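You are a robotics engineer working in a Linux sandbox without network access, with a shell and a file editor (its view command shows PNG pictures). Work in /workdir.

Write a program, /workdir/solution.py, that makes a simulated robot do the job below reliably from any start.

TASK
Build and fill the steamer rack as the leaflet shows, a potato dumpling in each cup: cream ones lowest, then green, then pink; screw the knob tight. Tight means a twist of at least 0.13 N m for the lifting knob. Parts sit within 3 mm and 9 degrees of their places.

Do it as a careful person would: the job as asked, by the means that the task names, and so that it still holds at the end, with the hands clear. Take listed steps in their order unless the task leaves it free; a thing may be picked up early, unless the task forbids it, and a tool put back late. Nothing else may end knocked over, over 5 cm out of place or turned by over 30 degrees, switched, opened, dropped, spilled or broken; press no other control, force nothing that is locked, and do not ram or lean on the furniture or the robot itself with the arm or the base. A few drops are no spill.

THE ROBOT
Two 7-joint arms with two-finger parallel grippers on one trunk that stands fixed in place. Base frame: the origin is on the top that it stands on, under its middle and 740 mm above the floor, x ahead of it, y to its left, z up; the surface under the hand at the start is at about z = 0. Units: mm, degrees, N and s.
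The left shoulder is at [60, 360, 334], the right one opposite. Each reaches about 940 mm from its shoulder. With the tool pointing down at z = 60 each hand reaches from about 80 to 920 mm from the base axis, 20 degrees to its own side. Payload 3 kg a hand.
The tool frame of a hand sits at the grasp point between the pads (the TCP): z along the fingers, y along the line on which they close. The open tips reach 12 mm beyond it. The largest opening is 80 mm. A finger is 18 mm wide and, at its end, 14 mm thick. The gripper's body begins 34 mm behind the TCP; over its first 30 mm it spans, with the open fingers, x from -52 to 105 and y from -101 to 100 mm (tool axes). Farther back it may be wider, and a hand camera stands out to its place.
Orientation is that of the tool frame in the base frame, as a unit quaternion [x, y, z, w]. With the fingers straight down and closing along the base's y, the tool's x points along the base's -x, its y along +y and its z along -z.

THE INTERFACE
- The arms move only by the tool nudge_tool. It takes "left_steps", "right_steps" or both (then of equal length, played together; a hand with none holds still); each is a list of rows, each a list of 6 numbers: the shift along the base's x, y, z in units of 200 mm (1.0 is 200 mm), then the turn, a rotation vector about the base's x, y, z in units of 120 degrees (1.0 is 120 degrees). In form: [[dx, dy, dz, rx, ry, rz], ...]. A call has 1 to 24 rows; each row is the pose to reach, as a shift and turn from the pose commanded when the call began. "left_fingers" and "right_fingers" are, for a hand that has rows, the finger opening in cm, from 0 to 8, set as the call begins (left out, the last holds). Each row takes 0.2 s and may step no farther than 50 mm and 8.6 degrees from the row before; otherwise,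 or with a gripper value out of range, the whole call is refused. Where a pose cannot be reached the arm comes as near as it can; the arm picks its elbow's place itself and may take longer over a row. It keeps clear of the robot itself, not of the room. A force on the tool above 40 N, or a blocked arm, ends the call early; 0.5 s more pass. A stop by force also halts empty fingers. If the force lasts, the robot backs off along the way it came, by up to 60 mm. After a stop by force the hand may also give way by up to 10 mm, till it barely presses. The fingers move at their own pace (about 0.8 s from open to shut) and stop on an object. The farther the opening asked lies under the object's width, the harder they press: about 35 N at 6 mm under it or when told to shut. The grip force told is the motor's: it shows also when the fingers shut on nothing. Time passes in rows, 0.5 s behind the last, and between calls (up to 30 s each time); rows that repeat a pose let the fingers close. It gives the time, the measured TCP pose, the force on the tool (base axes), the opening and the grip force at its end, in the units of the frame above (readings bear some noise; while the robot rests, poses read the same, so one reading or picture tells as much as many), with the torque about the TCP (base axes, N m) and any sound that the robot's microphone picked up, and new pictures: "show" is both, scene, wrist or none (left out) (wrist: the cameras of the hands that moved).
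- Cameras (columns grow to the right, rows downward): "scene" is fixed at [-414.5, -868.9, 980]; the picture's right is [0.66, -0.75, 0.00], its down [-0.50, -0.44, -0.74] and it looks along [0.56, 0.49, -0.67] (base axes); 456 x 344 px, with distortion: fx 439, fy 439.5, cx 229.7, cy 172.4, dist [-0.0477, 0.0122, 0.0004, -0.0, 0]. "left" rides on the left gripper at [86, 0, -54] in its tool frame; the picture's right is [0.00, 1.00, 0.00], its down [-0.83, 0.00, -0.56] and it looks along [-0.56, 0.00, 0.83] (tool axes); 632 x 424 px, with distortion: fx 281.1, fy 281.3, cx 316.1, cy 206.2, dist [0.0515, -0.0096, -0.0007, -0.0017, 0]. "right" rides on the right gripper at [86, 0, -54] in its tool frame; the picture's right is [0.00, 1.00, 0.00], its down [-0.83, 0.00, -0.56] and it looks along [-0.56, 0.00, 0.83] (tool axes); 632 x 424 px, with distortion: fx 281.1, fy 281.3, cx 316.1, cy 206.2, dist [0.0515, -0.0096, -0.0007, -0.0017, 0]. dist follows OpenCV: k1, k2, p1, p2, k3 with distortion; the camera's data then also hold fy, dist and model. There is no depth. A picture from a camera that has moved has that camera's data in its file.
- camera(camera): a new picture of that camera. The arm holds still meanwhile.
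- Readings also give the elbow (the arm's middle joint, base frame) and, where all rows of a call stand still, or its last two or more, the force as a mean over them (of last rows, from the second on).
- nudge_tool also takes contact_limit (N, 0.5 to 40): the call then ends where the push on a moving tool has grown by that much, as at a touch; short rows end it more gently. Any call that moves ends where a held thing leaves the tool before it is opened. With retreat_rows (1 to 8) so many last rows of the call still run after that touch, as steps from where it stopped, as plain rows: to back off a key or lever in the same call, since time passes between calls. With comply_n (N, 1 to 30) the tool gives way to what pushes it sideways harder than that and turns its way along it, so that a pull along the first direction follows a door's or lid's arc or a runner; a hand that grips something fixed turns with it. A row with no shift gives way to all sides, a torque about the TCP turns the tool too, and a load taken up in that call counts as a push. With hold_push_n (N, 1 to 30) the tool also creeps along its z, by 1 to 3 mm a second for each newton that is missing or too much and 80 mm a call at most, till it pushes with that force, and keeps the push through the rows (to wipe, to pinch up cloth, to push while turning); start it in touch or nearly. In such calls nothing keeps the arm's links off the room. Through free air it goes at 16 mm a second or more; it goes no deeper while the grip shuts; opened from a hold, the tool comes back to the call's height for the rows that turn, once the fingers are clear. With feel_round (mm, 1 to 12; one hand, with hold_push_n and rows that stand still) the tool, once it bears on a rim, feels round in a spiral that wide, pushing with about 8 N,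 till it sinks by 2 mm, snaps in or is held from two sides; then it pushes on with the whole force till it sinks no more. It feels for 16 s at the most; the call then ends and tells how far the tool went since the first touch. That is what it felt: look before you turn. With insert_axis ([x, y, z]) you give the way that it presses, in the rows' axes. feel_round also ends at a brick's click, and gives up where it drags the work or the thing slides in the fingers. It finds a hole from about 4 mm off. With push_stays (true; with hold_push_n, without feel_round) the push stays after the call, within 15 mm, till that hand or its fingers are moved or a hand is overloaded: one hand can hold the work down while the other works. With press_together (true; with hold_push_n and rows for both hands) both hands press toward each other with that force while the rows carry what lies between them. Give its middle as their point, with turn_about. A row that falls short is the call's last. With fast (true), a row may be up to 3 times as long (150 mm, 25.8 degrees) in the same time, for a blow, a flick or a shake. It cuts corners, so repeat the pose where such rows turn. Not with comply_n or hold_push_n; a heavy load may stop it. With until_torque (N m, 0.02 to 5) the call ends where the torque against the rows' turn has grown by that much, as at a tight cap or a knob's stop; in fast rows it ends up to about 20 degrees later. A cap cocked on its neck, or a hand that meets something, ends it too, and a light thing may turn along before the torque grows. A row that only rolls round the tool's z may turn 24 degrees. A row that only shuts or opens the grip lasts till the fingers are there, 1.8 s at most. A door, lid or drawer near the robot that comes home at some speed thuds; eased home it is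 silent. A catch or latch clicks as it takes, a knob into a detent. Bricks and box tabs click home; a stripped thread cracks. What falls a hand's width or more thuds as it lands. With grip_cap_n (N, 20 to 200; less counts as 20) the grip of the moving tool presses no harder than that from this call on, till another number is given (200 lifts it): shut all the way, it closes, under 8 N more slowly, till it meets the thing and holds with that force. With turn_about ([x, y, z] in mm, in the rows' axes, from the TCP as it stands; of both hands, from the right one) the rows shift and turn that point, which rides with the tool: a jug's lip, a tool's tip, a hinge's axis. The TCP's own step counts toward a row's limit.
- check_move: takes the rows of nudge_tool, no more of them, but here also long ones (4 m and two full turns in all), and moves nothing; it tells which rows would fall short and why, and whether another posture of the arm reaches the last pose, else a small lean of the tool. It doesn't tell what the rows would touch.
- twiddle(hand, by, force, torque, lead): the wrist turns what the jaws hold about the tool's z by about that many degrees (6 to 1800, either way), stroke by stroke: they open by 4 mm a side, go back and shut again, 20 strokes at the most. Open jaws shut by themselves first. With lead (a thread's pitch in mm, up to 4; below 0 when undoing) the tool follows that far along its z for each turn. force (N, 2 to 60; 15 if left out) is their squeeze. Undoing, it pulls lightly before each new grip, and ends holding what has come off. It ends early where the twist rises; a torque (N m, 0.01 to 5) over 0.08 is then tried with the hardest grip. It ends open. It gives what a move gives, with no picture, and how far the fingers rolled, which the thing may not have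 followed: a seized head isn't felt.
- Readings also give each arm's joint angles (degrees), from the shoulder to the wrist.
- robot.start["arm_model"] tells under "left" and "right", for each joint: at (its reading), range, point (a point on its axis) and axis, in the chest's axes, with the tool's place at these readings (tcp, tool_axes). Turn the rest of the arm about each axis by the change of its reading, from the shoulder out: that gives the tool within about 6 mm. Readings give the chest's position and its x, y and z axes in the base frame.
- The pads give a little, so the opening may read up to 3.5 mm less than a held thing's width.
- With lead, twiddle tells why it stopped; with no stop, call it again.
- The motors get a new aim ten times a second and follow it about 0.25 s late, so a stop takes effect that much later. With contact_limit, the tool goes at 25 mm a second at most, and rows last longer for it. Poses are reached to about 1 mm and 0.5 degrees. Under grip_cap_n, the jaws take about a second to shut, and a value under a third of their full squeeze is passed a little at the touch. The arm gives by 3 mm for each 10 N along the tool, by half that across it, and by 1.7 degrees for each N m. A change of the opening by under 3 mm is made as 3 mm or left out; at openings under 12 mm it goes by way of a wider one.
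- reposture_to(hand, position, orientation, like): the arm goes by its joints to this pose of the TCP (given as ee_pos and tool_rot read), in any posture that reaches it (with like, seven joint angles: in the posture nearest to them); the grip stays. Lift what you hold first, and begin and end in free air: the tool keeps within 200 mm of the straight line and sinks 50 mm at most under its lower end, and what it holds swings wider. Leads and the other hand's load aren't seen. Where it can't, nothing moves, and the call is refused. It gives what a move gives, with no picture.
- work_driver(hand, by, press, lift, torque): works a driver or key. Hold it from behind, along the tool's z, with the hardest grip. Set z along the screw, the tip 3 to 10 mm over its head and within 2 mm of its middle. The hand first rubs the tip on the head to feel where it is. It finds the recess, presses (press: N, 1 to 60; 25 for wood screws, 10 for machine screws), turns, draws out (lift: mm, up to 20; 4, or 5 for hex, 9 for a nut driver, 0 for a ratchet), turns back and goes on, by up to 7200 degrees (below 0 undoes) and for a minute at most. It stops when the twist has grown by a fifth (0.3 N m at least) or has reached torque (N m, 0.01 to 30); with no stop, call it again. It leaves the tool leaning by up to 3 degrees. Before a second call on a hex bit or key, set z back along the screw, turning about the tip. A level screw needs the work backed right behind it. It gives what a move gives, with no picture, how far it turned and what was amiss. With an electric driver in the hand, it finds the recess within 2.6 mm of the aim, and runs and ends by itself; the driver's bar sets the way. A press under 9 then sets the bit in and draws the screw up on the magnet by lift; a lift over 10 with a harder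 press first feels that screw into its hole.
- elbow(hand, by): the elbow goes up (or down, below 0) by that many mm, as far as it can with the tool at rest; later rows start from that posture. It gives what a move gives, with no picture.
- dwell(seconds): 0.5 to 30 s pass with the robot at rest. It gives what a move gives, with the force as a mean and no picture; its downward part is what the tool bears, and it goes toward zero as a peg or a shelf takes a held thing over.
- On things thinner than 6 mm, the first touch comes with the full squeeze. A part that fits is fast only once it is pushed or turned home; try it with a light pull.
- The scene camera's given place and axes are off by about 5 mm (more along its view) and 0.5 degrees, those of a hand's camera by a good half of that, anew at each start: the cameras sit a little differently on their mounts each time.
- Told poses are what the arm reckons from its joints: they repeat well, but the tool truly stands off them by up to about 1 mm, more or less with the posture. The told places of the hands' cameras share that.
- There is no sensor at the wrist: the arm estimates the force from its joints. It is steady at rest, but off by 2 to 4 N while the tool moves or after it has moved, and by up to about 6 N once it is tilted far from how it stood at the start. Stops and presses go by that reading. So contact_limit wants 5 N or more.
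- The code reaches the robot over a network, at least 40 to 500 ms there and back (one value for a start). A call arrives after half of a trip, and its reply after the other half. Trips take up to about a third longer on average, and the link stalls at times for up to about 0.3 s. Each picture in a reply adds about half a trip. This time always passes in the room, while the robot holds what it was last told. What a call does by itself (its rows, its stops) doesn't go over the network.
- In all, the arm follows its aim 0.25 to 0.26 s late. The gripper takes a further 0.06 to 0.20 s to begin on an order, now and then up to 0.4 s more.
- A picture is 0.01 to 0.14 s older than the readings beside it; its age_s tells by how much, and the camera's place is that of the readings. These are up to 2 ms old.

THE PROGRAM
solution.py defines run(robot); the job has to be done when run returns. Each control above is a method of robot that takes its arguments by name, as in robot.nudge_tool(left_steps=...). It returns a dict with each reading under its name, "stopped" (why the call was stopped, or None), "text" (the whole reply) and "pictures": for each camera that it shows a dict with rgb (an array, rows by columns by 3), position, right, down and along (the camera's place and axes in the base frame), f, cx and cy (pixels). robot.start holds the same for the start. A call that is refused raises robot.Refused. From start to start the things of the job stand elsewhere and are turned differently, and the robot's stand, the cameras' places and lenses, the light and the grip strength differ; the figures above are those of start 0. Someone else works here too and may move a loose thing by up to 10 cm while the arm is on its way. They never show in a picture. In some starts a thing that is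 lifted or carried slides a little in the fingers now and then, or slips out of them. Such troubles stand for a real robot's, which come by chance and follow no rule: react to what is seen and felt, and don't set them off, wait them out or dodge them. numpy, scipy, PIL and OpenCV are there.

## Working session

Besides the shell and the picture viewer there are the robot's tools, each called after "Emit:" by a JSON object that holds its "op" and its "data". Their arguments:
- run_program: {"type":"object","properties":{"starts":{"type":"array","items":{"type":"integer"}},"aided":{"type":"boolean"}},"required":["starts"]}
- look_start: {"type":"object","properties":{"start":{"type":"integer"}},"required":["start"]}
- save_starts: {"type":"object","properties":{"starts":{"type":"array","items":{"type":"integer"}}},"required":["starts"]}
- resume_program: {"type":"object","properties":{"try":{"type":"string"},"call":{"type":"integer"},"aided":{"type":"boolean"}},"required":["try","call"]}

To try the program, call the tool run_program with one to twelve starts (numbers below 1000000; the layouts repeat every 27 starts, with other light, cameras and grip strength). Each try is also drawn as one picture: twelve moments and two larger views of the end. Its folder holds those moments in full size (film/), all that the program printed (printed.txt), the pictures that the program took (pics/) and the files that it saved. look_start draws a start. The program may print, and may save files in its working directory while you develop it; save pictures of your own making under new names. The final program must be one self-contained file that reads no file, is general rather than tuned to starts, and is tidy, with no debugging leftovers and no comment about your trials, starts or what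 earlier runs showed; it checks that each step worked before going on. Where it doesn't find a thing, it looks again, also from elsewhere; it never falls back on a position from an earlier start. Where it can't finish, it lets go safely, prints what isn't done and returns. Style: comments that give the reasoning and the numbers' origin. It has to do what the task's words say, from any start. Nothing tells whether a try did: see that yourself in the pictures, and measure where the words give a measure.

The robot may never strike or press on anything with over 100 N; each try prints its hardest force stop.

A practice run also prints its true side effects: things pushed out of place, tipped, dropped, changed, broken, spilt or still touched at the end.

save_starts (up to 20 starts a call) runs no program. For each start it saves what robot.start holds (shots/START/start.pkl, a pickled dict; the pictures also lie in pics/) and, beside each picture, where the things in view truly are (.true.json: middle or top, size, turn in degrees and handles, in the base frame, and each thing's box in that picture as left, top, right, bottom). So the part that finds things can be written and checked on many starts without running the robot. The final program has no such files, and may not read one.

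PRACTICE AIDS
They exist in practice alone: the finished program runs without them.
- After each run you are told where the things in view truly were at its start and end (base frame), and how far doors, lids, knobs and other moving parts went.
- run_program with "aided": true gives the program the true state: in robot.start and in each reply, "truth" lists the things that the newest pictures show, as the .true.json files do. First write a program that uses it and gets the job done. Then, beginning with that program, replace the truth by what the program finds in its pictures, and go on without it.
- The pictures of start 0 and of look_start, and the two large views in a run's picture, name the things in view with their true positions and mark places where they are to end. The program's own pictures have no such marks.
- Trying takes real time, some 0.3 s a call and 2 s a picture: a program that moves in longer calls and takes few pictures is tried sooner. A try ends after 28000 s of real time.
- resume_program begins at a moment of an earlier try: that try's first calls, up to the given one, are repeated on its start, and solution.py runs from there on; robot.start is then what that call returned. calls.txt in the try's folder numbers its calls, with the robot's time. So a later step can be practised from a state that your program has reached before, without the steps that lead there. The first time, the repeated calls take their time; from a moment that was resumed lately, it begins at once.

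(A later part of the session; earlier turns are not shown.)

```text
   in hand [ 0.53 -1.74  0.47] [ 0.08 -0.28 -0.02]
   lowest [ 362.51 -189.7    97.31   29.28  -45.36   -0.2 ] 6
   in hand [-0.01  0.01 -0.06] [-0.15  0.02  0.01]
   in hand [-0.    0.   -0.04] [-0.04  0.07  0.  ]
   stud [array([  0.06,  -0.44, 189.  ])] [ -0.49  -0.11 176.58]
   in hand [ 0.03 -0.01  0.06] [ 0.11 -0.14 -0.02]
   wiggled None [ -0.02   0.52 168.54] [ 2.4 -0.9 -3.2]
   lowered None [ 0.28  0.02 76.54] [ 3.1 -1.3 -2.4]
   seated [-0.54  0.01 -0.07] -0.19 0.13
# 8 tube call 284 pic 66 t 408.0 cpu 38
Looking again: there is no clear way
# 9 tube call 285 pic 66 t 410.1 cpu 40
   post [-0.1  0.2  0. ] -0.32
# 10 tube call 309 pic 74 t 439.4 cpu 45
Looking again: there is no clear way
# 11 tube call 309 pic 74 t 439.4 cpu 46
   post [0.  0.4 0. ] -0.02
# 12 tube call 333 pic 82 t 469.6 cpu 51
Looking again: there is no clear way
# 13 tube call 333 pic 82 t 469.6 cpu 53
   post [ 0.  -0.1  0. ] -0.17
# 14 tube call 357 pic 90 t 500.8 cpu 58
Looking again: there is no clear way
# 15 tube call 357 pic 90 t 500.8 cpu 60
   post [0.1 0.  0. ] 0.17
# 16 tube call 381 pic 98 t 531.6 cpu 65
Looking again: there is no clear way
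# 17 tube call 381 pic 98 t 531.6 cpu 66
   post [-0.1 -0.1  0. ] -0.13
# 18 tube call 405 pic 106 t 562.1 cpu 72
Looking again: there is no clear way
# 19 tube call 405 pic 106 t 562.1 cpu 73
Not done: the leaflet's steps from the tube on.

start 68: the program ran to its end; ended at 1387 s after 845 calls; force stops 0; side effects: none; picture: runs/032_start68/film.png
truly, at the start (base frame, mm): steamer foot middle [350.0, -215.0, 94.0], turned -62.0 degrees; plain dumpling middle [388.0, -569.0, 25.0], turned -69.0 degrees; plain dumpling middle [321.0, -595.0, 25.0], turned -69.0 degrees; plain dumpling middle [205.0, -495.0, 25.0], turned -69.0 degrees; steamer tray middle [263.0, -23.0, 9.0], turned -93.0 degrees; spacer tube middle [164.0, -220.0, 14.0], turned -118.0 degrees; spinach dumpling middle [363.0, -505.0, 25.0], turned -69.0 degrees; spinach dumpling middle [314.0, -379.0, 25.0], turned -69.0 degrees; spinach dumpling middle [229.0, -558.0, 25.0], turned -69.0 degrees; spinach dumpling middle [296.0, -532.0, 25.0], turned -69.0 degrees; steamer tray middle [476.0, -12.0, 9.0], turned -95.0 degrees; spacer tube middle [200.0, -137.0, 14.0], turned -111.0 degrees; beet dumpling middle [272.0, -469.0, 25.0], turned -69.0 degrees; beet dumpling middle [339.0, -442.0, 25.0], turned -69.0 degrees; beet dumpling middle [180.0, -432.0, 25.0], turned -69.0 degrees; beet dumpling middle [247.0, -405.0, 25.0], turned -69.0 degrees
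truly, at the end (base frame, mm): steamer tray middle [389.0, -199.0, 33.0], turned -154.0 degrees; steamer tray middle [389.0, -199.0, 125.0], turned -64.0 degrees; drip cover middle [389.0, -199.0, 169.0], turned -64.0 degrees; lifting knob middle [245.0, 40.0, 14.0], turned 1.0 degrees
 0.  ] [ 0.11 -0.4   0.6 ] 34.8 38.7 11.0
   in hand [ 1.27 -1.81  0.  ] [0. 0. 0.]
   aside [245.95  38.78   0.  ] 120.0 [247.61  39.52  22.6   20.06  11.85   0.09] 11.0
Looking again: there is no clear way
# 24 knob call 662 pic 159 t 1079.5 cpu 81
   post [-0.8  0.5  0. ] 0.59
   gap [-0.93 -0.8   1.82  4.44 -3.19  1.5   1.83  6.64  2.23] -0.04
# 25 knob call 690 pic 167 t 1125.2 cpu 86
   seen knob [ 491.63 -316.68    0.  ] [ 1.27 -0.54  0.  ] 0.0
   grip [ 491.63 -316.68   22.    125.     12.      0.  ] [0.47 0.18 0.7 ] 34.8 39.2 11.0
   in hand [ 0.93 -0.23  0.  ] [0. 0. 0.]
   aside [245.95  38.78   0.  ] 120.0 [246.56  38.81  22.7   -9.97  11.97  -0.12] 9.88
Looking again: there is no clear way
# 26 knob call 699 pic 169 t 1139.8 cpu 88
   post [-0.2  0.2  0. ] -0.27
   gap [ 7.12 -3.22 -3.41  5.28  5.99  4.52  4.42  4.39  5.98  5.94] -0.05
# 27 knob call 727 pic 177 t 1185.9 cpu 93
   seen knob [ 491.04 -316.66    0.  ] [1.42 4.42 0.  ] 0.0
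   grip [ 491.04 -316.66   22.    120.     12.      0.  ] [-0.04 -0.04  0.3 ] 34.8 39.2 11.0
   in hand [ 1.31 -2.1   0.  ] [0. 0. 0.]
   aside [245.95  38.78   0.  ] 120.0 [243.53  39.27  22.3  165.43  12.09  -0.09] 4.64
Looking again: there is no clear way
# 28 knob call 736 pic 179 t 1200.1 cpu 97
   post [ 0.1 -0.1  0. ] -4.06
   gap [2.25 2.59 7.99 5.4  5.45 5.69 5.64 0.64] -0.06
# 29 knob call 764 pic 187 t 1248.2 cpu 102
   seen knob [ 489.46 -317.67    0.  ] [ 2.19 -0.6   0.  ] 0.0
   grip [ 489.46 -317.67   22.    115.     12.      0.  ] [-0.46  0.27 -0.1 ] 34.8 38.5 11.0
   in hand [ 0.83 -1.95  0.  ] [0. 0. 0.]
   aside [245.95  38.78   0.  ] 120.0 [243.47  38.1   21.9  189.95  11.71  -0.02] 4.74
Looking again: there is no room to take the knob
# 30 knob call 778 pic 189 t 1277.7 cpu 103
   post [0.4 0.1 0. ] 4.45
# 31 knob call 803 pic 197 t 1315.2 cpu 109
Looking again: the knob is not where it was
# 32 knob call 807 pic 198 t 1321.9 cpu 109
   post [-0.4 -0.3  0. ] -0.57
   gap [ 3.57  3.36  3.05  5.68 11.92  7.2   7.   -3.85  1.74  7.31] -0.05
# 33 knob call 831 pic 206 t 1357.2 cpu 114
   seen knob [243.47  39.29   0.  ] [-3.08 -2.35  0.  ] 0.0
   grip [243.47  39.29  22.   120.    12.     0.  ] [-0.07 -0.59 -0.1 ] 35.1 38.8 5.41
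   in hand [ 1.05 -2.24  0.  ] [0. 0. 0.]
   aside [245.95  38.78   0.  ] 120.0 [244.83  40.42  21.9  119.8   11.87   0.12] 3.77
Looking again: there is no room to take the knob
# 34 knob call 844 pic 208 t 1384.5 cpu 116
Not done: the leaflet's steps from the knob on.

start 73: the program ran to its end; ended at 843 s after 609 calls; force stops 0; side effects: none; picture: runs/032_start73/film.png
truly, at the start (base frame, mm): steamer foot middle [373.0, -229.0, 94.0], turned -84.0 degrees; plain dumpling middle [250.0, -615.0, 25.0], turned -70.0 degrees; plain dumpling middle [385.0, -566.0, 25.0], turned -70.0 degrees; plain dumpling middle [318.0, -591.0, 25.0], turned -70.0 degrees; plain dumpling middle [203.0, -488.0, 25.0], turned -70.0 degrees; steamer tray middle [246.0, -15.0, 9.0], turned -88.0 degrees; spacer tube middle [242.0, -142.0, 14.0], turned -100.0 degrees; spinach dumpling middle [362.0, -502.0, 25.0], turned -70.0 degrees; spinach dumpling middle [315.0, -374.0, 25.0], turned -70.0 degrees; spinach dumpling middle [227.0, -552.0, 25.0], turned -70.0 degrees; spinach dumpling middle [294.0, -527.0, 25.0], turned -70.0 degrees; steamer tray middle [458.0, -12.0, 9.0], turned -102.0 degrees; spacer tube middle [179.0, -214.0, 14.0], turned -60.0 degrees; beet dumpling middle [271.0, -463.0, 25.0], turned -70.0 degrees; beet dumpling middle [338.0, -438.0, 25.0], turned -70.0 degrees; beet dumpling middle [180.0, -424.0, 25.0], turned -70.0 degrees
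truly, at the end (base frame, mm): steamer foot middle [395.0, -216.0, 94.0], turned -67.0 degrees; plain dumpling middle [353.0, -200.0, 42.0], turned 60.0 degrees; steamer tray middle [395.0, -216.0, 79.0], turned -67.0 degrees; spacer tube middle [395.0, -216.0, 102.0], turned -158.0 degrees; spinach dumpling middle [352.0, -200.0, 88.0], turned 65.0 degrees; spinach dumpling middle [413.0, -174.0, 88.0], turned -15.0 degrees; spinach dumpling middle [377.0, -260.0, 88.0], turned -106.0 degrees; spinach dumpling middle [439.0, -235.0, 88.0], turned -40.0 degrees; steamer tray middle [395.0, -216.0, 33.0], turned -158.0 degrees; spacer tube middle [179.0, -214.0, 14.0], turned -60.0 degrees; beet dumpling middle [271.0, -463.0, 25.0], turned -70.0 degrees; beet dumpling middle [338.0, -438.0, 25.0], turned -70.0 degrees; beet dumpling middle [180.0, -424.0, 25.0], turned -70.0 degrees; beet dumpling middle [247.0, -399.0, 25.0], turned -70.0 degrees; steamer tray middle [230.0, 182.0, 9.0], turned -64.0 degrees; drip cover middle [468.0, 169.0, 7.0], turned -85.0 degrees
0.  ] [0.25 0.04 0.44] 35.9 2.3 8.38
   in hand [-0.98 -0.25  0.  ] [0. 0. 0.]
   in hand [-0.17  0.11  0.  ] [0. 0. 0.]
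   dots [-0.19 -0.08  3.3 ]
   in hand [-0.28 -0.09  0.  ] [0. 0. 0.]
   cup green 0.75
   cup green 0.93
   cup green 1.73
# 13 green call 388 pic 92 t 579.1 cpu 52
   margins [6.7]
   plan 0 [ 313.77 -375.47   10.  ] [ 313.42 -375.96   33.06   55.    -25.      0.  ] [ 413.76 -173.03  110.18  110.    -25.      0.  ]
   seen green [ 315.46 -374.34   10.  ] [1.69 1.13 0.  ] 0.0
  ! 395 nudge_tool 592.4 {'stopped': 'stopped in row 3 (right hand): the held thing left the tool; the commanded pose is now the measured one'}
   grip [ 315.11 -374.84   33.06   55.    -25.      0.  ] [ 0.19 -1.46  0.74] 36.0 2.8 6.13
   in hand [ 1.33 -0.64  0.  ] [0. 0. 0.]
   in hand [-0.16  0.12  0.  ] [0. 0. 0.]
   dots [-0.12 -0.27  3.3 ]
   in hand [-0.11  0.13  0.  ] [0. 0. 0.]
   cup green 0.43
   cup green 0.64
   cup green 2.26
   cup green 1.85
   cup green 2.56
   cup green 2.32
   cup green 2.79
# 14 tray call 414 pic 98 t 617.7 cpu 55
   post [0.3 0.2 0. ] -0.08
Looking again: the tray is not where it was
# 15 tray call 427 pic 102 t 631.2 cpu 56
   post [ 0.1 -0.2  0. ] -0.28
   cup green 1.94
   cup green 2.74
   cup green 1.99
   cup green 2.2
# 16 tray call 451 pic 110 t 660.7 cpu 61
   post [0.1 0.1 0. ] 0.1
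Looking again: the tray is not where it was
# 17 tray call 463 pic 114 t 672.2 cpu 63
   post [-0.1  0.   0. ] 0.13
   cup green 1.96
   cup green 2.6
   cup green 2.36
   cup green 2.41
# 18 tray call 487 pic 122 t 701.2 cpu 68
   post [-0.1  0.   0. ] 0.1
Looking again: the tray is not where it was
# 19 tray call 499 pic 126 t 712.8 cpu 69
   post [0. 0. 0.] -0.06
   cup green 2.01
   cup green 2.79
   cup green 2.94
   cup green 2.36
# 20 tray call 523 pic 134 t 743.5 cpu 74
   post [ 0.1 -0.1  0. ] 0.21
Looking again: the tray is not where it was
# 21 tray call 535 pic 138 t 755.1 cpu 76
   post [0.  0.1 0. ] -0.28
   cup green 1.83
   cup green 2.8
   cup green 2.17
   cup green 2.56
# 22 tray call 559 pic 146 t 784.8 cpu 81
   post [0. 0. 0.] -0.07
Looking again: the tray is not where it was
# 23 tray call 571 pic 150 t 796.6 cpu 82
   post [-0.1  0.   0. ] -0.21
   cup green 2.1
   cup green 2.0
   cup green 2.87
   cup green 2.01
# 24 tray call 595 pic 158 t 825.8 cpu 88
   post [ 0.  -0.1  0. ] 0.36
Looking again: the tray is not where it was
# 25 tray call 607 pic 162 t 837.4 cpu 89
Not done: the leaflet's steps from the tray on.

start 80: the program ran to its end; ended at 1028 s after 798 calls; force stops 0; side effects: none; picture: runs/032_start80/film.png
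truly, at the start (base frame, mm): steamer foot middle [329.0, -200.0, 94.0], turned -90.0 degrees; plain dumpling middle [272.0, -580.0, 25.0], turned -70.0 degrees; plain dumpling middle [408.0, -531.0, 25.0], turned -70.0 degrees; plain dumpling middle [340.0, -555.0, 25.0], turned -70.0 degrees; plain dumpling middle [226.0, -453.0, 25.0], turned -70.0 degrees; steamer tray middle [275.0, -20.0, 9.0], turned -82.0 degrees; spacer tube middle [197.0, -139.0, 14.0], turned -77.0 degrees; spinach dumpling middle [384.0, -467.0, 25.0], turned -70.0 degrees; spinach dumpling middle [337.0, -339.0, 25.0], turned -70.0 degrees; spinach dumpling middle [249.0, -517.0, 25.0], turned -70.0 degrees; spinach dumpling middle [317.0, -492.0, 25.0], turned -70.0 degrees; steamer tray middle [460.0, -10.0, 9.0], turned -104.0 degrees; spacer tube middle [230.0, -189.0, 14.0], turned -83.0 degrees; beet dumpling middle [293.0, -428.0, 25.0], turned -70.0 degrees; beet dumpling middle [361.0, -403.0, 25.0], turned -70.0 degrees; beet dumpling middle [202.0, -389.0, 25.0], turned -70.0 degrees
truly, at the end (base frame, mm): steamer foot middle [379.0, -182.0, 94.0], turned -61.0 degrees; steamer tray middle [379.0, -182.0, 125.0], turned -61.0 degrees; steamer tray middle [380.0, -182.0, 33.0], turned -151.0 degrees; spacer tube middle [230.0, -157.0, 11.0], turned 2.0 degrees; beet dumpling middle [293.0, -428.0, 25.0], turned -70.0 degrees; beet dumpling middle [361.0, -403.0, 25.0], turned -70.0 degrees; beet dumpling middle [270.0, -364.0, 25.0], turned -70.0 degrees; steamer tray middle [379.0, -182.0, 79.0], turned -60.0 degrees; drip cover middle [565.0, 168.0, 7.0], turned -96.0 degrees; lifting knob middle [523.0, -259.0, 14.0], turned -87.0 degrees; steamer leaflet middle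 [691.0, -222.0, 133.0], turned -84.0 degrees
[274.13 -20.53  -0.62] [-3.09  0.43 -0.62] 7.74
   seen tray [273.2  -19.65  -0.51] [-0.93  0.89 -0.51] 7.89
   grip [273.2  -19.65  19.    97.89  15.     0.  ] [0.3  0.05 1.7 ] 24.1 37.2 11.0
   in hand [-0.25 -1.01 -0.43] [-0.15  0.39  0.07]
   aside [271.31  93.15   0.  ] 120.0 [271.59  94.2   21.14 105.06  14.93  -0.3 ] 11.0
Looking again: there is no clear way
# 23 tray call 589 pic 152 t 776.2 cpu 84
   post [0.2 0.  0. ] 0.01
   cup green 1.7
   cup green 2.43
   cup green 0.92
   cup green 1.69
# 24 tray call 617 pic 160 t 813.4 cpu 89
   post [-0.2  0.   0. ] -0.18
   seen tray [272.86 -18.99  -0.64] [-1.74  0.76 -0.64] 7.72
   seen tray [272.02 -18.35  -0.41] [-0.85  0.65 -0.41] 7.82
   grip [272.02 -18.35  19.    97.82  15.     0.  ] [0.38 0.05 1.4 ] 24.3 37.0 11.0
   in hand [-0.18 -0.93 -0.54] [-0.19  0.27  0.09]
   aside [271.31  93.15   0.  ] 120.0 [271.13  94.15  20.94 135.18  15.31  -0.23] 11.0
   seen tray [271.48  94.69  -0.86] [ 0.17  1.14 -0.86] 44.64
   grip [273.61  96.79  22.    44.64 -45.     0.  ] [0.39 0.01 0.  ] 24.3 37.5 11.0
   in hand [-0.22  0.12  0.37] [ 0.05 -0.46 -0.03]
   lowest [ 381.47 -180.89  137.61   28.54  -45.48    0.34] 0
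   in hand [ 0.   -0.01  0.02] [ 0.1   0.06 -0.01]
   in hand [ 0.01 -0.    0.  ] [ 0.03  0.01 -0.  ]
   stud [array([ -0.17,  -0.47, 189.  ])] [  0.44  -0.28 177.42]
   in hand [ 0.3   0.21 -0.02] [ 0.6  -1.11  0.03]
   wiggled None [  0.37   0.08 168.19] [4.2 0.7 1.1]
   lowered None [  0.5   0.1 116.7] [4.9 0.1 0.2]
   seated [-0.02  0.54 -1.27] 0.17 0.16
# 25 tube call 676 pic 172 t 893.7 cpu 93
Looking again: no loose tube is in sight
# 26 tube call 676 pic 172 t 893.7 cpu 93
   post [0.2 0.9 0. ] 0.72
# 27 tube call 700 pic 180 t 919.5 cpu 97
Looking again: no loose tube is in sight
# 28 tube call 700 pic 180 t 919.5 cpu 97
   post [ 0.  -0.1  0. ] -0.36
# 29 tube call 724 pic 188 t 945.0 cpu 102
Looking again: no loose tube is in sight
# 30 tube call 724 pic 188 t 945.0 cpu 102
   post [0.1 0.  0. ] -0.35
# 31 tube call 748 pic 196 t 972.1 cpu 107
Looking again: no loose tube is in sight
# 32 tube call 748 pic 196 t 972.1 cpu 107
   post [ 0.  -0.1  0. ] 0.38
# 33 tube call 772 pic 204 t 998.8 cpu 111
Looking again: no loose tube is in sight
# 34 tube call 772 pic 204 t 998.8 cpu 111
   post [-0.1  0.2  0. ] -0.63
# 35 tube call 796 pic 212 t 1024.7 cpu 116
Looking again: no loose tube is in sight
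# 36 tube call 796 pic 212 t 1024.7 cpu 116
Not done: the leaflet's steps from the tube on.

start 54: the program ran to its end; ended at 1433 s after 862 calls; force stops 0; side effects: none; picture: runs/032_start54/film.png
truly, at the start (base frame, mm): steamer foot middle [384.0, -209.0, 94.0], turned -96.0 degrees; plain dumpling middle [233.0, -556.0, 25.0], turned -93.0 degrees; plain dumpling middle [377.0, -563.0, 25.0], turned -93.0 degrees; plain dumpling middle [305.0, -559.0, 25.0], turned -93.0 degrees; plain dumpling middle [240.0, -420.0, 25.0], turned -93.0 degrees; steamer tray middle [253.0, -23.0, 9.0], turned -80.0 degrees; spacer tube middle [209.0, -146.0, 14.0], turned -120.0 degrees; spinach dumpling middle [380.0, -495.0, 25.0], turned -93.0 degrees; spinach dumpling middle [387.0, -359.0, 25.0], turned -93.0 degrees; spinach dumpling middle [237.0, -488.0, 25.0], turned -93.0 degrees; spinach dumpling middle [309.0, -492.0, 25.0], turned -93.0 degrees; steamer tray middle [459.0, -21.0, 9.0], turned -95.0 degrees; spacer tube middle [203.0, -202.0, 14.0], turned -116.0 degrees; beet dumpling middle [312.0, -424.0, 25.0], turned -93.0 degrees; beet dumpling middle [384.0, -427.0, 25.0], turned -93.0 degrees; beet dumpling middle [243.0, -352.0, 25.0], turned -93.0 degrees
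truly, at the end (base frame, mm): steamer foot middle [399.0, -197.0, 94.0], turned -64.0 degrees; steamer tray middle [399.0, -198.0, 79.0], turned -64.0 degrees; spinach dumpling middle [356.0, -184.0, 88.0], turned -32.0 degrees; steamer tray middle [399.0, -198.0, 33.0], turned -154.0 degrees; beet dumpling middle [414.0, -153.0, 134.0], turned -73.0 degrees; beet dumpling middle [356.0, -184.0, 134.0], turned 8.0 degrees; steamer tray middle [399.0, -198.0, 125.0], turned -63.0 degrees; drip cover middle [399.0, -198.0, 169.0], turned -154.0 degrees; lifting knob middle [248.0, 38.0, 14.0], turned -23.0 degrees; steamer leaflet middle [686.0, -309.0, 133.0], turned -96.0 degrees
and [0.15 0.   0.  ] [-0.   -0.    1.13]
   wiggled None [ -0.57   1.11 168.3 ] [-2.3  1.4  1.8]
   lowered None [  0.03   1.21 162.9 ] [-3.9  4.   3.3]
   lid [-0.08 -0.56  3.67] 1.66
# 25 knob call 679 pic 167 t 1130.9 cpu 86
Looking again: no loose knob is in sight
# 26 knob call 679 pic 167 t 1130.9 cpu 86
   post [ 0.3 -0.4  0. ] -1.38
   gap [ 1.91  2.17  2.15  1.89  1.62 -3.98 -3.89  5.39  5.29 11.55] -0.05
# 27 knob call 703 pic 175 t 1163.3 cpu 91
   seen knob [ 483.   -355.64    0.  ] [2.42 0.03 0.  ] 0.0
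   grip [ 483.   -355.64   22.    -30.     12.      0.  ] [-0.2  -0.26  0.9 ] 35.0 43.1 11.0
   in hand [ 0.03 -0.69  0.  ] [0. 0. 0.]
   aside [245.95  38.78   0.  ] 120.0 [245.46  38.8   22.9   29.97  12.05  -0.21] 11.0
Looking again: there is no clear way
# 28 knob call 713 pic 177 t 1181.4 cpu 94
   post [-0.2 -0.1  0. ] 2.56
# 29 knob call 742 pic 185 t 1229.4 cpu 98
   seen knob [ 483.55 -356.1     0.  ] [3.16 0.88 0.  ] 0.0
   grip [ 483.55 -356.1    22.    -30.     12.      0.  ] [-0.05 -0.3   0.5 ] 35.0 43.2 11.0
   in hand [ 0.13 -0.6   0.  ] [0. 0. 0.]
   aside [245.95  38.78   0.  ] 120.0 [245.64  38.95  22.5   -0.12  12.17   0.3 ] 11.0
Looking again: there is no clear way
# 30 knob call 752 pic 187 t 1247.3 cpu 101
   post [0.3 0.3 0. ] -1.87
   gap [ 2.47  2.84 -2.78  3.9   3.82 -5.98 11.02 11.11 11.16 11.73] -0.08
# 31 knob call 781 pic 195 t 1297.7 cpu 106
Looking again: no loose knob is in sight
# 32 knob call 781 pic 195 t 1297.7 cpu 106
   post [-0.3 -0.2  0. ] 9.33
# 33 knob call 805 pic 203 t 1330.9 cpu 110
   seen knob [ 481.67 -354.9     0.  ] [0.04 1.43 0.  ] 0.0
   grip [ 481.67 -354.9    22.    145.     12.      0.  ] [ 0.23 -0.2  -0.2 ] 34.6 43.0 11.0
   in hand [-2.18  1.76  0.  ] [0. 0. 0.]
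   aside [245.95  38.78   0.  ] 120.0 [249.03  38.28  21.79 174.79  11.98  -0.17] 10.64
Looking again: there is no room to take the knob
# 34 knob call 819 pic 205 t 1360.4 cpu 111
   post [0.2 0.2 0. ] -8.87
   gap [-4.44  5.52  5.78  5.96 11.96 -4.86  4.67 -2.51 10.16] -0.11
# 35 knob call 844 pic 213 t 1396.8 cpu 116
   seen knob [249.27  38.41   0.  ] [-1.81 -1.77  0.  ] 0.0
   grip [249.27  38.41  22.   155.    12.     0.  ] [ 0.23 -0.11  0.1 ] 34.6 43.3 11.0
   in hand [-2.23  1.23  0.  ] [0. 0. 0.]
   aside [245.95  38.78   0.  ] 120.0 [248.41  37.44  22.09 155.01  11.84   0.15] 10.21
Looking again: there is no room to take the knob
# 36 knob call 859 pic 215 t 1426.3 cpu 116
Not done: the leaflet's steps from the knob on.

start 55: the program ran to its end; ended at 323 s after 203 calls; force stops 0; side effects: none; picture: runs/032_start55/film.png
truly, at the start (base frame, mm): steamer foot middle [320.0, -204.0, 94.0], turned -89.0 degrees; plain dumpling middle [238.0, -621.0, 25.0], turned -79.0 degrees; plain dumpling middle [379.0, -592.0, 25.0], turned -79.0 degrees; plain dumpling middle [308.0, -606.0, 25.0], turned -79.0 degrees; plain dumpling middle [211.0, -487.0, 25.0], turned -79.0 degrees; steamer tray middle [265.0, -30.0, 9.0], turned -88.0 degrees; spacer tube middle [206.0, -159.0, 14.0], turned -71.0 degrees; spinach dumpling middle [365.0, -526.0, 25.0], turned -79.0 degrees; spinach dumpling middle [339.0, -392.0, 25.0], turned -79.0 degrees; spinach dumpling middle [224.0, -554.0, 25.0], turned -79.0 degrees; spinach dumpling middle [295.0, -540.0, 25.0], turned -79.0 degrees; steamer tray middle [458.0, -23.0, 9.0], turned -98.0 degrees; spacer tube middle [193.0, -208.0, 14.0], turned -89.0 degrees; beet dumpling middle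 [282.0, -473.0, 25.0], turned -79.0 degrees; beet dumpling middle [352.0, -459.0, 25.0], turned -79.0 degrees; beet dumpling middle [198.0, -421.0, 25.0], turned -79.0 degrees
truly, at the end (base frame, mm): steamer foot middle [362.0, -171.0, 94.0], turned -58.0 degrees; plain dumpling middle [238.0, -621.0, 25.0], turned -79.0 degrees; plain dumpling middle [379.0, -592.0, 25.0], turned -79.0 degrees; plain dumpling middle [308.0, -606.0, 25.0], turned -79.0 degrees; plain dumpling middle [211.0, -487.0, 25.0], turned -79.0 degrees; steamer tray middle [362.0, -171.0, 33.0], turned -58.0 degrees; spacer tube middle [206.0, -159.0, 14.0], turned -71.0 degrees; spinach dumpling middle [365.0, -526.0, 25.0], turned -79.0 degrees; spinach dumpling middle [339.0, -392.0, 25.0], turned -79.0 degrees; spinach dumpling middle [224.0, -554.0, 25.0], turned -79.0 degrees; spinach dumpling middle [295.0, -540.0, 25.0], turned -79.0 degrees; steamer tray middle [458.0, -23.0, 9.0], turned -98.0 degrees; spacer tube middle [193.0, -208.0, 14.0], turned -89.0 degrees; beet dumpling middle [282.0, -473.0, 25.0], turned -79.0 degrees; beet dumpling middle [352.0, -459.0, 25.0], turned -79.0 degrees; beet dumpling middle [198.0, -421.0, 25.0], turned -79.0 degrees
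   post [-0.1  0.1  0. ] 0.24
# 0 tray call 28 pic 9 t 45.2 cpu 9
   stand [ 320.24 -204.54    0.  ] [ 361.06 -171.88    0.  ] 31.76 2.96
   post [1.  0.1 0. ] -0.06
   post [0.1 0.  0. ] -0.16
   seen tray [265.25 -31.61   0.25] [-0.75  0.34  0.25] 2.06
   grip [268.25 -31.5   22.     2.06 -45.     0.  ] [ 0.35 -0.4  -0.3 ] 24.3 37.6 11.0
   in hand [ 0.32 -1.57  0.39] [-0.12 -0.14 -0.01]
   lowest [ 364.22 -169.18   96.31   31.52  -45.06    0.  ] 51
   in hand [-0.01  0.02 -0.05] [-0.17  0.02  0.02]
   in hand [ 0.   -0.01  0.04] [ 0.08 -0.06 -0.  ]
   stud [array([  0.08,  -0.39, 189.  ])] [ -0.02  -0.33 176.88]
   in hand [0.04 0.   0.01] [ 0.1  -0.13  0.06]
   wiggled None [  0.25   0.44 167.48] [ 3.2 -0.8 -2.5]
   lowered None [ 0.29  0.45 74.87] [ 4.8  1.3 -1.3]
   seated [-0.29  0.34  0.22] 0.12 0.07
# 1 tube call 80 pic 22 t 131.5 cpu 12
Looking again: there is no clear way
# 2 tube call 81 pic 22 t 134.2 cpu 14
   post [0.  0.5 0. ] 0.23
# 3 tube call 105 pic 30 t 169.5 cpu 19
Looking again: there is no clear way
# 4 tube call 105 pic 30 t 169.5 cpu 21
   post [-0.1 -0.1  0. ] 0.09
# 5 tube call 129 pic 38 t 206.0 cpu 26
Looking again: there is no clear way
# 6 tube call 129 pic 38 t 206.0 cpu 28
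   post [0.1 0.  0. ] -0.29
# 7 tube call 153 pic 46 t 243.9 cpu 33
Looking again: there is no clear way
# 8 tube call 153 pic 46 t 243.9 cpu 35
   post [-0.1  0.   0. ] 0.16
# 9 tube call 177 pic 54 t 280.9 cpu 40
Looking again: there is no clear way
# 10 tube call 177 pic 54 t 280.9 cpu 42
   post [-0.1  0.   0. ] 0.06
# 11 tube call 201 pic 62 t 317.2 cpu 47
Looking again: there is no clear way
# 12 tube call 201 pic 62 t 317.2 cpu 48
Not done: the leaflet's steps from the tube on.

start 58: the program ran to its end; ended at 989 s after 569 calls; force stops 0; side effects: none; picture: runs/032_start58/film.png
truly, at the start (base frame, mm): steamer foot middle [338.0, -215.0, 94.0], turned -77.0 degrees; plain dumpling middle [261.0, -599.0, 25.0], turned -76.0 degrees; plain dumpling middle [400.0, -563.0, 25.0], turned -76.0 degrees; plain dumpling middle [331.0, -581.0, 25.0], turned -76.0 degrees; plain dumpling middle [227.0, -467.0, 25.0], turned -76.0 degrees; steamer tray middle [275.0, -20.0, 9.0], turned -82.0 degrees; spacer tube middle [180.0, -158.0, 14.0], turned -94.0 degrees; spinach dumpling middle [383.0, -497.0, 25.0], turned -76.0 degrees; spinach dumpling middle [349.0, -366.0, 25.0], turned -76.0 degrees; spinach dumpling middle [244.0, -533.0, 25.0], turned -76.0 degrees; spinach dumpling middle [314.0, -515.0, 25.0], turned -76.0 degrees; steamer tray middle [465.0, -17.0, 9.0], turned -100.0 degrees; spacer tube middle [223.0, -156.0, 14.0], turned -100.0 degrees; beet dumpling middle [297.0, -449.0, 25.0], turned -76.0 degrees; beet dumpling middle [366.0, -431.0, 25.0], turned -76.0 degrees; beet dumpling middle [210.0, -402.0, 25.0], turned -76.0 degrees
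truly, at the end (base frame, mm): steamer foot middle [387.0, -201.0, 94.0], turned -64.0 degrees; steamer tray middle [386.0, -201.0, 79.0], turned -64.0 degrees; spacer tube middle [180.0, -158.0, 14.0], turned -94.0 degrees; spinach dumpling middle [401.0, -157.0, 88.0], turned -26.0 degrees; spinach dumpling middle [341.0, -188.0, 88.0], turned -6.0 degrees; spinach dumpling middle [372.0, -246.0, 88.0], turned -115.0 degrees; spinach dumpling middle [432.0, -216.0, 88.0], turned -111.0 degrees; steamer tray middle [386.0, -201.0, 33.0], turned -154.0 degrees; beet dumpling middle [297.0, -449.0, 25.0], turned -76.0 degrees; beet dumpling middle [366.0, -431.0, 25.0], turned -76.0 degrees; beet dumpling middle [210.0, -402.0, 25.0], turned -76.0 degrees; beet dumpling middle [280.0, -384.0, 25.0], turned -76.0 degrees; steamer tray middle [214.0, 174.0, 9.0], turned -61.0 degrees; spacer tube middle [386.0, -202.0, 102.0], turned -112.0 degrees; drip cover middle [472.0, 208.0, 7.0], turned -65.0 degrees; lifting knob middle [543.0, -284.0, 14.0], turned -114.0 degrees
.      0.  ] [ 0.66 -0.29  0.44] 37.0 1.4 8.38
   in hand [ 1.68 -0.88  0.  ] [0. 0. 0.]
   in hand [-0.16  0.19  0.  ] [0. 0. 0.]
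   dots [-0.09  0.35  3.3 ]
   in hand [-0.13 -0.13  0.  ] [0. 0. 0.]
   cup green 0.87
   cup green 1.01
   cup green 1.27
# 11 green call 347 pic 81 t 647.2 cpu 45
   margins [7.7]
   plan 0 [ 383.38 -498.57   10.  ] [ 382.81 -498.36   33.06  -20.    -25.      0.  ] [ 401.78 -157.73  110.18   30.    -25.      0.  ]
   seen green [ 384.51 -498.56   10.  ] [1.13 0.01 0.  ] 0.0
  ! 355 nudge_tool 666.3 {'stopped': 'stopped in row 3 (right hand): the held thing left the tool; the commanded pose is now the measured one'}
   grip [ 383.94 -498.36   33.06  -20.    -25.      0.  ] [0.26 0.16 0.14] 36.3 1.8 8.38
   in hand [-0.94 -0.95  0.  ] [0. 0. 0.]
   in hand [-0.1  0.2  0. ] [0. 0. 0.]
   dots [-0.15  0.36  3.3 ]
   in hand [-0.03 -0.12  0.  ] [0. 0. 0.]
   cup green 0.25
   cup green 1.45
   cup green 0.54
   cup green 0.55
   cup green 1.07
   cup green 1.04
   cup green 1.75
# 12 tray call 374 pic 87 t 697.3 cpu 47
   post [0.3 0.2 0. ] -0.99
Looking again: the tray is not where it was
# 13 tray call 387 pic 91 t 715.2 cpu 49
   post [0.1 0.1 0. ] 0.32
   cup green 1.57
   cup green 1.12
   cup green 0.79
   cup green 2.86
# 14 tray call 411 pic 99 t 752.8 cpu 54
   post [-0.1 -0.1  0. ] -0.37
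Looking again: the tray is not where it was
# 15 tray call 423 pic 103 t 768.7 cpu 55
   post [0.  0.1 0. ] 0.4
   cup green 1.36
   cup green 1.06
   cup green 0.35
   cup green 2.69
# 16 tray call 447 pic 111 t 806.2 cpu 60
   post [0. 0. 0.] -0.5
Looking again: the tray is not where it was
# 17 tray call 459 pic 115 t 821.9 cpu 62
   post [0.  0.1 0. ] -0.18
   cup green 2.35
   cup green 1.41
   cup green 1.77
   cup green 3.49
# 18 tray call 483 pic 123 t 860.4 cpu 67
   post [-0.1 -0.2  0. ] 0.82
Looking again: the tray is not where it was
# 19 tray call 495 pic 127 t 876.3 cpu 68
   post [0.2 0.1 0. ] -0.35
   cup green 1.52
   cup green 1.26
   cup green 0.49
   cup green 2.98
# 20 tray call 519 pic 135 t 913.9 cpu 73
   post [-0.1  0.   0. ] 0.12
Looking again: the tray is not where it was
# 21 tray call 531 pic 139 t 929.9 cpu 74
   post [ 0.  -0.1  0. ] 0.01
   cup green 1.41
   cup green 1.28
   cup green 1.21
   cup green 2.6
# 22 tray call 555 pic 147 t 966.9 cpu 79
   post [0. 0. 0.] -0.26
Looking again: the tray is not where it was
# 23 tray call 567 pic 151 t 982.7 cpu 80
Not done: the leaflet's steps from the tray on.

start 59: the program ran to its end; ended at 1780 s after 1061 calls; force stops 0; side effects: none; picture: runs/032_start59/film.png
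truly, at the start (base frame, mm): steamer foot middle [328.0, -199.0, 94.0], turned -88.0 degrees; plain dumpling middle [230.0, -583.0, 25.0], turned -92.0 degrees; plain dumpling middle [374.0, -589.0, 25.0], turned -92.0 degrees; plain dumpling middle [302.0, -586.0, 25.0], turned -92.0 degrees; plain dumpling middle [235.0, -448.0, 25.0], turned -92.0 degrees; steamer tray middle [257.0, -28.0, 9.0], turned -86.0 degrees; spacer tube middle [198.0, -143.0, 14.0], turned -112.0 degrees; spinach dumpling middle [376.0, -521.0, 25.0], turned -92.0 degrees; spinach dumpling middle [382.0, -385.0, 25.0], turned -92.0 degrees; spinach dumpling middle [232.0, -516.0, 25.0], turned -92.0 degrees; spinach dumpling middle [304.0, -518.0, 25.0], turned -92.0 degrees; steamer tray middle [460.0, -10.0, 9.0], turned -104.0 degrees; spacer tube middle [177.0, -195.0, 14.0], turned -92.0 degrees; beet dumpling middle [307.0, -450.0, 25.0], turned -92.0 degrees; beet dumpling middle [379.0, -453.0, 25.0], turned -92.0 degrees; beet dumpling middle [238.0, -380.0, 25.0], turned -92.0 degrees
truly, at the end (base frame, mm): steamer foot middle [379.0, -184.0, 94.0], turned -61.0 degrees; plain dumpling middle [392.0, -138.0, 42.0], turned -116.0 degrees; plain dumpling middle [335.0, -169.0, 42.0], turned 88.0 degrees; steamer tray middle [380.0, -184.0, 79.0], turned -61.0 degrees; spinach dumpling middle [393.0, -139.0, 88.0], turned -82.0 degrees; spinach dumpling middle [336.0, -169.0, 88.0], turned -3.0 degrees; steamer tray middle [380.0, -184.0, 33.0], turned -150.0 degrees; beet dumpling middle [335.0, -168.0, 134.0], turned 42.0 degrees; beet dumpling middle [393.0, -138.0, 134.0], turned -43.0 degrees; steamer tray middle [379.0, -183.0, 125.0], turned -61.0 degrees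; drip cover middle [380.0, -183.0, 169.0], turned -150.0 degrees; lifting knob middle [247.0, 40.0, 14.0], turned -69.0 degrees; steamer leaflet middle [668.0, -265.0, 133.0], turned -91.0 degrees
st [ 379.99 -181.94  181.51   72.43  -34.73    0.19] 0
   square 2.54
   in hand [0.   0.15 0.  ] [ 0.   0.  -0.2]
   square 3.12
   in hand [0. 0. 0.] [-0.    0.    0.71]
   stud [array([  0.43,  -0.16, 189.  ])] [  0.73   0.07 176.5 ]
   square 2.67
   in hand [0. 0. 0.] [ 0.   -0.    0.49]
   wiggled None [ -0.2    0.12 168.3 ] [-1.4 -0.4 -1. ]
   lowered None [ -0.4   -0.08 162.6 ] [-0.3  1.1 -0.7]
   lid [ 0.07 -0.34  3.  ] 1.67
# 36 knob call 889 pic 222 t 1486.4 cpu 135
   seen knob [ 494.05 -254.2     0.  ] [ 2.23 -0.55  0.  ] 0.0
   grip [ 494.05 -254.2    22.    140.     12.      0.  ] [-0.25  0.1  -0.2 ] 34.8 34.9 7.7
   in hand [ 0.07 -1.79  0.  ] [0. 0. 0.]
   aside [245.95  38.78   0.  ] 120.0 [247.75  38.11  21.8   19.78  11.88  -0.05] 11.0
Looking again: there is no clear way
# 37 knob call 899 pic 224 t 1503.9 cpu 137
   post [-0.1 -0.2  0. ] 1.72
   gap [ 4.97  4.41  4.05 10.05 10.07  4.91  4.91  9.67] -0.07
# 38 knob call 928 pic 232 t 1553.1 cpu 142
   seen knob [ 494.21 -254.27    0.  ] [0.26 3.74 0.  ] 0.0
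   grip [ 494.21 -254.27   22.    140.     12.      0.  ] [-0.21 -0.13 -0.4 ] 34.8 35.3 10.7
   in hand [-0.08 -1.91  0.  ] [0. 0. 0.]
   aside [245.95  38.78   0.  ] 120.0 [246.95  37.3   21.6   -9.85  11.98  -0.05] 10.82
Looking again: there is no clear way
# 39 knob call 937 pic 234 t 1568.3 cpu 145
   post [0.1 0.2 0. ] -0.77
   gap [4.78 4.46 4.15 4.37 4.12 4.17 4.01 3.38] -0.06
# 40 knob call 966 pic 242 t 1617.6 cpu 150
   seen knob [ 494.63 -254.23    0.  ] [ 2.55 -0.98  0.  ] 0.0
   grip [ 494.63 -254.23   22.    140.     12.      0.  ] [-0.23 -0.17 -0.4 ] 35.1 34.8 7.86
   in hand [-0.48 -1.53  0.  ] [0. 0. 0.]
   aside [245.95  38.78   0.  ] 120.0 [245.84  40.16  21.6  155.04  11.98  -0.04] 8.64
Looking again: there is no room to take the knob
# 41 knob call 980 pic 244 t 1647.3 cpu 150
   post [0.  0.1 0. ] -0.28
   gap [ 5.    4.56  4.71 10.35 10.42 10.21  3.75  2.83  2.13] -0.04
# 42 knob call 1005 pic 252 t 1686.3 cpu 155
   seen knob [246.42  40.14   0.  ] [-4.1   3.95  0.  ] 0.0
Looking again: there is no clear way
# 43 knob call 1010 pic 253 t 1696.3 cpu 159
   post [ 0.1 -0.1  0. ] -0.21
# 44 knob call 1035 pic 261 t 1736.8 cpu 163
Looking again: there is no clear way
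# 45 knob call 1035 pic 261 t 1736.8 cpu 166
   post [-0.2  0.   0. ] 0.42
# 46 knob call 1059 pic 269 t 1773.9 cpu 171
Looking again: there is no clear way
# 47 knob call 1059 pic 269 t 1773.9 cpu 172
Not done: the leaflet's steps from the knob on.

start 60: the program ran to its end; ended at 1201 s after 667 calls; force stops 0; side effects: steam spinach1 broken; picture: runs/032_start60/film.png
truly, at the start (base frame, mm): steamer foot middle [337.0, -196.0, 94.0], turned -83.0 degrees; plain dumpling middle [272.0, -618.0, 25.0], turned -71.0 degrees; plain dumpling middle [409.0, -571.0, 25.0], turned -71.0 degrees; plain dumpling middle [341.0, -595.0, 25.0], turned -71.0 degrees; plain dumpling middle [228.0, -489.0, 25.0], turned -71.0 degrees; steamer tray middle [257.0, -20.0, 9.0], turned -88.0 degrees; spacer tube middle [186.0, -154.0, 14.0], turned -105.0 degrees; spinach dumpling middle [387.0, -507.0, 25.0], turned -71.0 degrees; spinach dumpling middle [342.0, -378.0, 25.0], turned -71.0 degrees; spinach dumpling middle [250.0, -554.0, 25.0], turned -71.0 degrees; spinach dumpling middle [318.0, -530.0, 25.0], turned -71.0 degrees; steamer tray middle [460.0, -10.0, 9.0], turned -104.0 degrees; spacer tube middle [206.0, -215.0, 14.0], turned -94.0 degrees; beet dumpling middle [296.0, -466.0, 25.0], turned -71.0 degrees; beet dumpling middle [364.0, -443.0, 25.0], turned -71.0 degrees; beet dumpling middle [206.0, -425.0, 25.0], turned -71.0 degrees
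truly, at the end (base frame, mm): steamer foot middle [371.0, -186.0, 94.0], turned -61.0 degrees; plain dumpling middle [380.0, -142.0, 41.0], turned 58.0 degrees; plain dumpling middle [321.0, -174.0, 41.0], turned 69.0 degrees; steamer tray middle [370.0, -186.0, 79.0], turned -62.0 degrees; spinach dumpling middle [324.0, -173.0, 87.0], turned 68.0 degrees; spinach dumpling middle [382.0, -141.0, 87.0], turned -56.0 degrees; steamer tray middle [370.0, -186.0, 33.0], turned -151.0 degrees; beet dumpling middle [383.0, -141.0, 133.0], turned -16.0 degrees; beet dumpling middle [359.0, -233.0, 133.0], turned -122.0 degrees; beet dumpling middle [323.0, -175.0, 133.0], turned 50.0 degrees; steamer tray middle [370.0, -186.0, 125.0], turned -61.0 degrees; drip cover middle [370.0, -186.0, 169.0], turned -152.0 degrees; lifting knob middle [371.0, -186.0, 190.0], turned -130.0 degrees; steamer leaflet middle [689.0, -179.0, 133.0], turned -85.0 degrees
26.21   10.  ] [ 0.51 -0.02  0.  ] 0.0
  ! 538 nudge_tool 846.8 {'stopped': 'stopped in row 2 (right hand): the held thing left the tool; the commanded pose is now the measured one'}
   grip [ 207.85 -426.95   32.77  -15.    -50.      0.  ] [ 0.65 -0.25  0.13] 35.0 3.3 8.16
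   in hand [ 0.03 -1.28  0.  ] [0. 0. 0.]
   in hand [ 0.1  -0.04  0.  ] [0. 0. 0.]
   NO DOTS
   in hand [-0.63 -0.2   0.  ] [0. 0. 0.]
   cup pink 2.46
   cup pink 0.45
   cup pink 2.13
   cup pink 0.92
   cup pink 1.06
   cup pink 1.96
   cup pink 0.67
   cup pink 2.95
# 20 lid call 557 pic 132 t 873.5 cpu 70
   POST? None
   post [-0.4 -0.5  0. ] -0.65
   seen lid [473.6  162.29  12.  ] [-0.2  1.  12. ] 2.6
   grip [473.6  162.29  19.5   80.   -35.     0.  ] [-0.    0.01 -0.1 ] 24.0 40.8 11.0
   square 2.4
   in hand [1.05 0.75 0.  ] [-0.   -0.    0.31]
   lowest [ 368.14 -186.23  181.4    15.11  -34.58   -0.38] 0
   square 2.8
   in hand [ 0.15 -0.15  0.  ] [ 0.    0.   -0.07]
   square 2.96
   in hand [-0.15  0.    0.  ] [ 0.   -0.   -0.39]
   stud [array([ -1.6 ,  -0.58, 189.  ]), array([  0.16,  -0.19, 189.  ])] [ -0.09   0.28 176.21]
   square 2.74
   in hand [0. 0. 0.] [ 0.   -0.   -0.55]
   wiggled None [  1.09   0.47 169.  ] [4.5 0.  1.5]
   lowered None [  0.92   0.62 162.8 ] [8.7 2.9 1.9]
   lid [-0.94  0.03  3.67] 1.61
# 21 knob call 611 pic 145 t 943.2 cpu 73
   seen knob [ 498.76 -391.26    0.  ] [1.65 1.   0.  ] 0.0
   grip [ 498.76 -391.26   21.     25.      0.      0.  ] [-0.16  0.06  0.5 ] 35.0 40.7 11.0
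   in hand [ 0.54 -0.78  0.  ] [0. 0. 0.]
   knob [  0.21  -0.26 188.6 ]
  ! 633 nudge_tool 979.5 {'stopped': 'stopped in row 3 (right hand): it sank and bears again, or is held from two sides; the commanded pose is now the measured one', 'the right tool went since the first touch': [0.0, 0.0, 0.0]}
   felt [  1.41   0.24 181.9 ]
# 22 twist call 634 pic 147 t 981.2 cpu 73
   gap [5.06 5.36 5.63 5.93 6.12 5.37 5.68 6.02 6.27 6.53] 0.97
   lid [ -0.3   0.  165. ] 1.7
   twiddled [  1.77   0.96 198.5  -41.22   0.26  -1.01] None 1000.0 7
   lid [  0.03   0.38 163.95] 1.73
   twiddled [  1.24   1.09 196.4  -41.94   0.91  -0.14] None 1000.0 7
   lid [ -0.26  -0.07 165.33] 1.75
  ! 661 twiddle 1178.3 {'stopped': 'the twist at the wrist rose to the torque asked for'}
   twiddled [  1.71   0.76 195.    64.68  -0.1    0.06] the twist at the wrist rose to the torque asked for 213.0 4
   last None 20.0 2
   gap [-1.61 -1.4  -1.26 -1.1  -0.8  -1.18 -1.09  0.98  1.59  1.95] 0.87

start 62: the program ran to its end; ended at 314 s after 348 calls; force stops 0; side effects: none; picture: runs/032_start62/film.png
truly, at the start (base frame, mm): steamer foot middle [343.0, -200.0, 94.0], turned -98.0 degrees; plain dumpling middle [202.0, -554.0, 25.0], turned -110.0 degrees; plain dumpling middle [338.0, -602.0, 25.0], turned -110.0 degrees; plain dumpling middle [270.0, -578.0, 25.0], turned -110.0 degrees; plain dumpling middle [248.0, -426.0, 25.0], turned -110.0 degrees; steamer tray middle [275.0, -20.0, 9.0], turned -82.0 degrees; spacer tube middle [191.0, -141.0, 14.0], turned -116.0 degrees; spinach dumpling middle [361.0, -538.0, 25.0], turned -110.0 degrees; spinach dumpling middle [407.0, -410.0, 25.0], turned -110.0 degrees; spinach dumpling middle [225.0, -490.0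, 25.0], turned -110.0 degrees; spinach dumpling middle [293.0, -514.0, 25.0], turned -110.0 degrees; steamer tray middle [460.0, -10.0, 9.0], turned -104.0 degrees; spacer tube middle [192.0, -207.0, 14.0], turned -99.0 degrees; beet dumpling middle [316.0, -450.0, 25.0], turned -110.0 degrees; beet dumpling middle [384.0, -474.0, 25.0], turned -110.0 degrees; beet dumpling middle [271.0, -362.0, 25.0], turned -110.0 degrees
truly, at the end (base frame, mm): steamer foot middle [289.0, -191.0, 94.0], turned -59.0 degrees; plain dumpling middle [202.0, -554.0, 25.0], turned -110.0 degrees; plain dumpling middle [338.0, -602.0, 25.0], turned -110.0 degrees; plain dumpling middle [270.0, -578.0, 25.0], turned -110.0 degrees; plain dumpling middle [248.0, -426.0, 25.0], turned -110.0 degrees; steamer tray middle [289.0, -190.0, 33.0], turned -58.0 degrees; spacer tube middle [289.0, -191.0, 56.0], turned -157.0 degrees; spinach dumpling middle [361.0, -538.0, 25.0], turned -110.0 degrees; spinach dumpling middle [407.0, -410.0, 25.0], turned -110.0 degrees; spinach dumpling middle [225.0, -490.0, 25.0], turned -110.0 degrees; spinach dumpling middle [293.0, -514.0, 25.0], turned -110.0 degrees; steamer tray middle [460.0, -10.0, 9.0], turned -104.0 degrees; spacer tube middle [192.0, -207.0, 14.0], turned -99.0 degrees; beet dumpling middle [316.0, -450.0, 25.0], turned -110.0 degrees; beet dumpling middle [384.0, -474.0, 25.0], turned -110.0 degrees; beet dumpling middle [271.0, -362.0, 25.0], turned -110.0 degrees
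343.54 -199.44    0.  ] [ 352.58 -177.18    0.  ] 40.26 7.8
   POST? None
   post [-0.8  0.7  0. ] -0.51
   post [0.1 0.2 0. ] -0.13
   seen tray [274.39 -19.95   0.18] [-0.72  0.4   0.18] 7.97
   seen tray [274.52 -19.93   0.15] [0.13 0.02 0.15] 7.98
   grip [277.49 -19.51  22.     7.98 -45.     0.  ] [-0.19  0.21  0.2 ] 24.3 29.7 11.0
   in hand [-0.03 -0.6  -0.46] [-0.06 -0.14 -0.01]
   lowest [ 291.31 -187.93   97.65   31.52  -44.93    0.09] 51
   in hand [ 0.01 -0.01 -0.01] [ 0.03  0.01 -0.01]
   in hand [0.   0.   0.03] [ 0.01 -0.05  0.  ]
   stud [array([ -0.03,  -0.64, 189.  ])] [ -0.14  -0.81 177.48]
   in hand [0.08 0.05 0.02] [ 0.18 -0.23  0.02]
   wiggled None [  0.01   0.4  168.19] [ 1.   2.9 -1.5]
   lowered None [ 0.23  0.49 75.68] [ 1.   4.8 -0.8]
   seated [ 0.55  0.03 -0.25] 0.51 0.15
# 1 tube call 100 pic 28 t 119.3 cpu 15
   rings [-0.42  0.78 -2.22] 2.32 0.5
   seen tube [ 191.27 -141.53   28.  ] [ 0.23 -0.3  28.  ] 0.0
   grip [ 191.27 -141.53   21.    125.    -22.      0.  ] [0.43 0.63 0.5 ] 22.8 29.7 5.79
   rings 2.1
   in hand [0.56 1.89 0.92] [0. 0. 0.]
   aside [ 558.04 -541.27    0.  ] 119.07 [ 557.02 -540.52   20.58    5.09  -22.07    0.23] 11.0
   rings [ 1.26 -0.38 -1.54] 2.19 1.89
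   seen tube [ 558.93 -541.67   28.  ] [ 1.05 -0.3  28.  ] 0.0
   grip [ 562.86 -542.37   22.    -10.    -45.      0.  ] [-0.06 -0.23  0.2 ] 21.9 30.5 11.0
   rings 1.88
   in hand [-1.   -0.95 -1.14] [0. 0. 0.]
   lowest [ 289.95 -186.01   95.34   69.9   -44.99   -0.08] 30
   rings 1.95
   in hand [0.01 0.01 1.13] [0. 0. 0.]
   rings 1.98
   in hand [ 0.07  0.12 -0.76] [0. 0. 0.]
   stud [array([  0.23,   0.17, 189.  ])] [ -0.42  -0.05 175.51]
   rings 1.98
   in hand [0.   0.06 0.  ] [0. 0. 0.]
   wiggled None [ -0.14   1.01 168.6 ] [1.4 4.1 2.3]
   lowered None [-0.11  0.65 72.31] [-3.2  6.3  4.1]
Looking again: there is no clear way
# 2 tube call 153 pic 35 t 184.6 cpu 20
   post [-0.1  0.4  0. ] -0.01
Looking again: there is no clear way
# 3 tube call 194 pic 42 t 209.6 cpu 26
   post [-0.2  0.1  0. ] 0.17
Looking again: there is no clear way
# 4 tube call 231 pic 49 t 233.3 cpu 31
   post [ 0.6 -0.2  0. ] 0.34
Looking again: there is no clear way
# 5 tube call 268 pic 56 t 259.1 cpu 36
   post [-0.6  0.2  0. ] -0.92
Looking again: there is no clear way
# 6 tube call 309 pic 63 t 285.8 cpu 42
   post [0.1 0.  0. ] 0.72
Looking again: there is no clear way
# 7 tube call 346 pic 70 t 309.3 cpu 47
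Not done: the leaflet's steps from the tube on.
```

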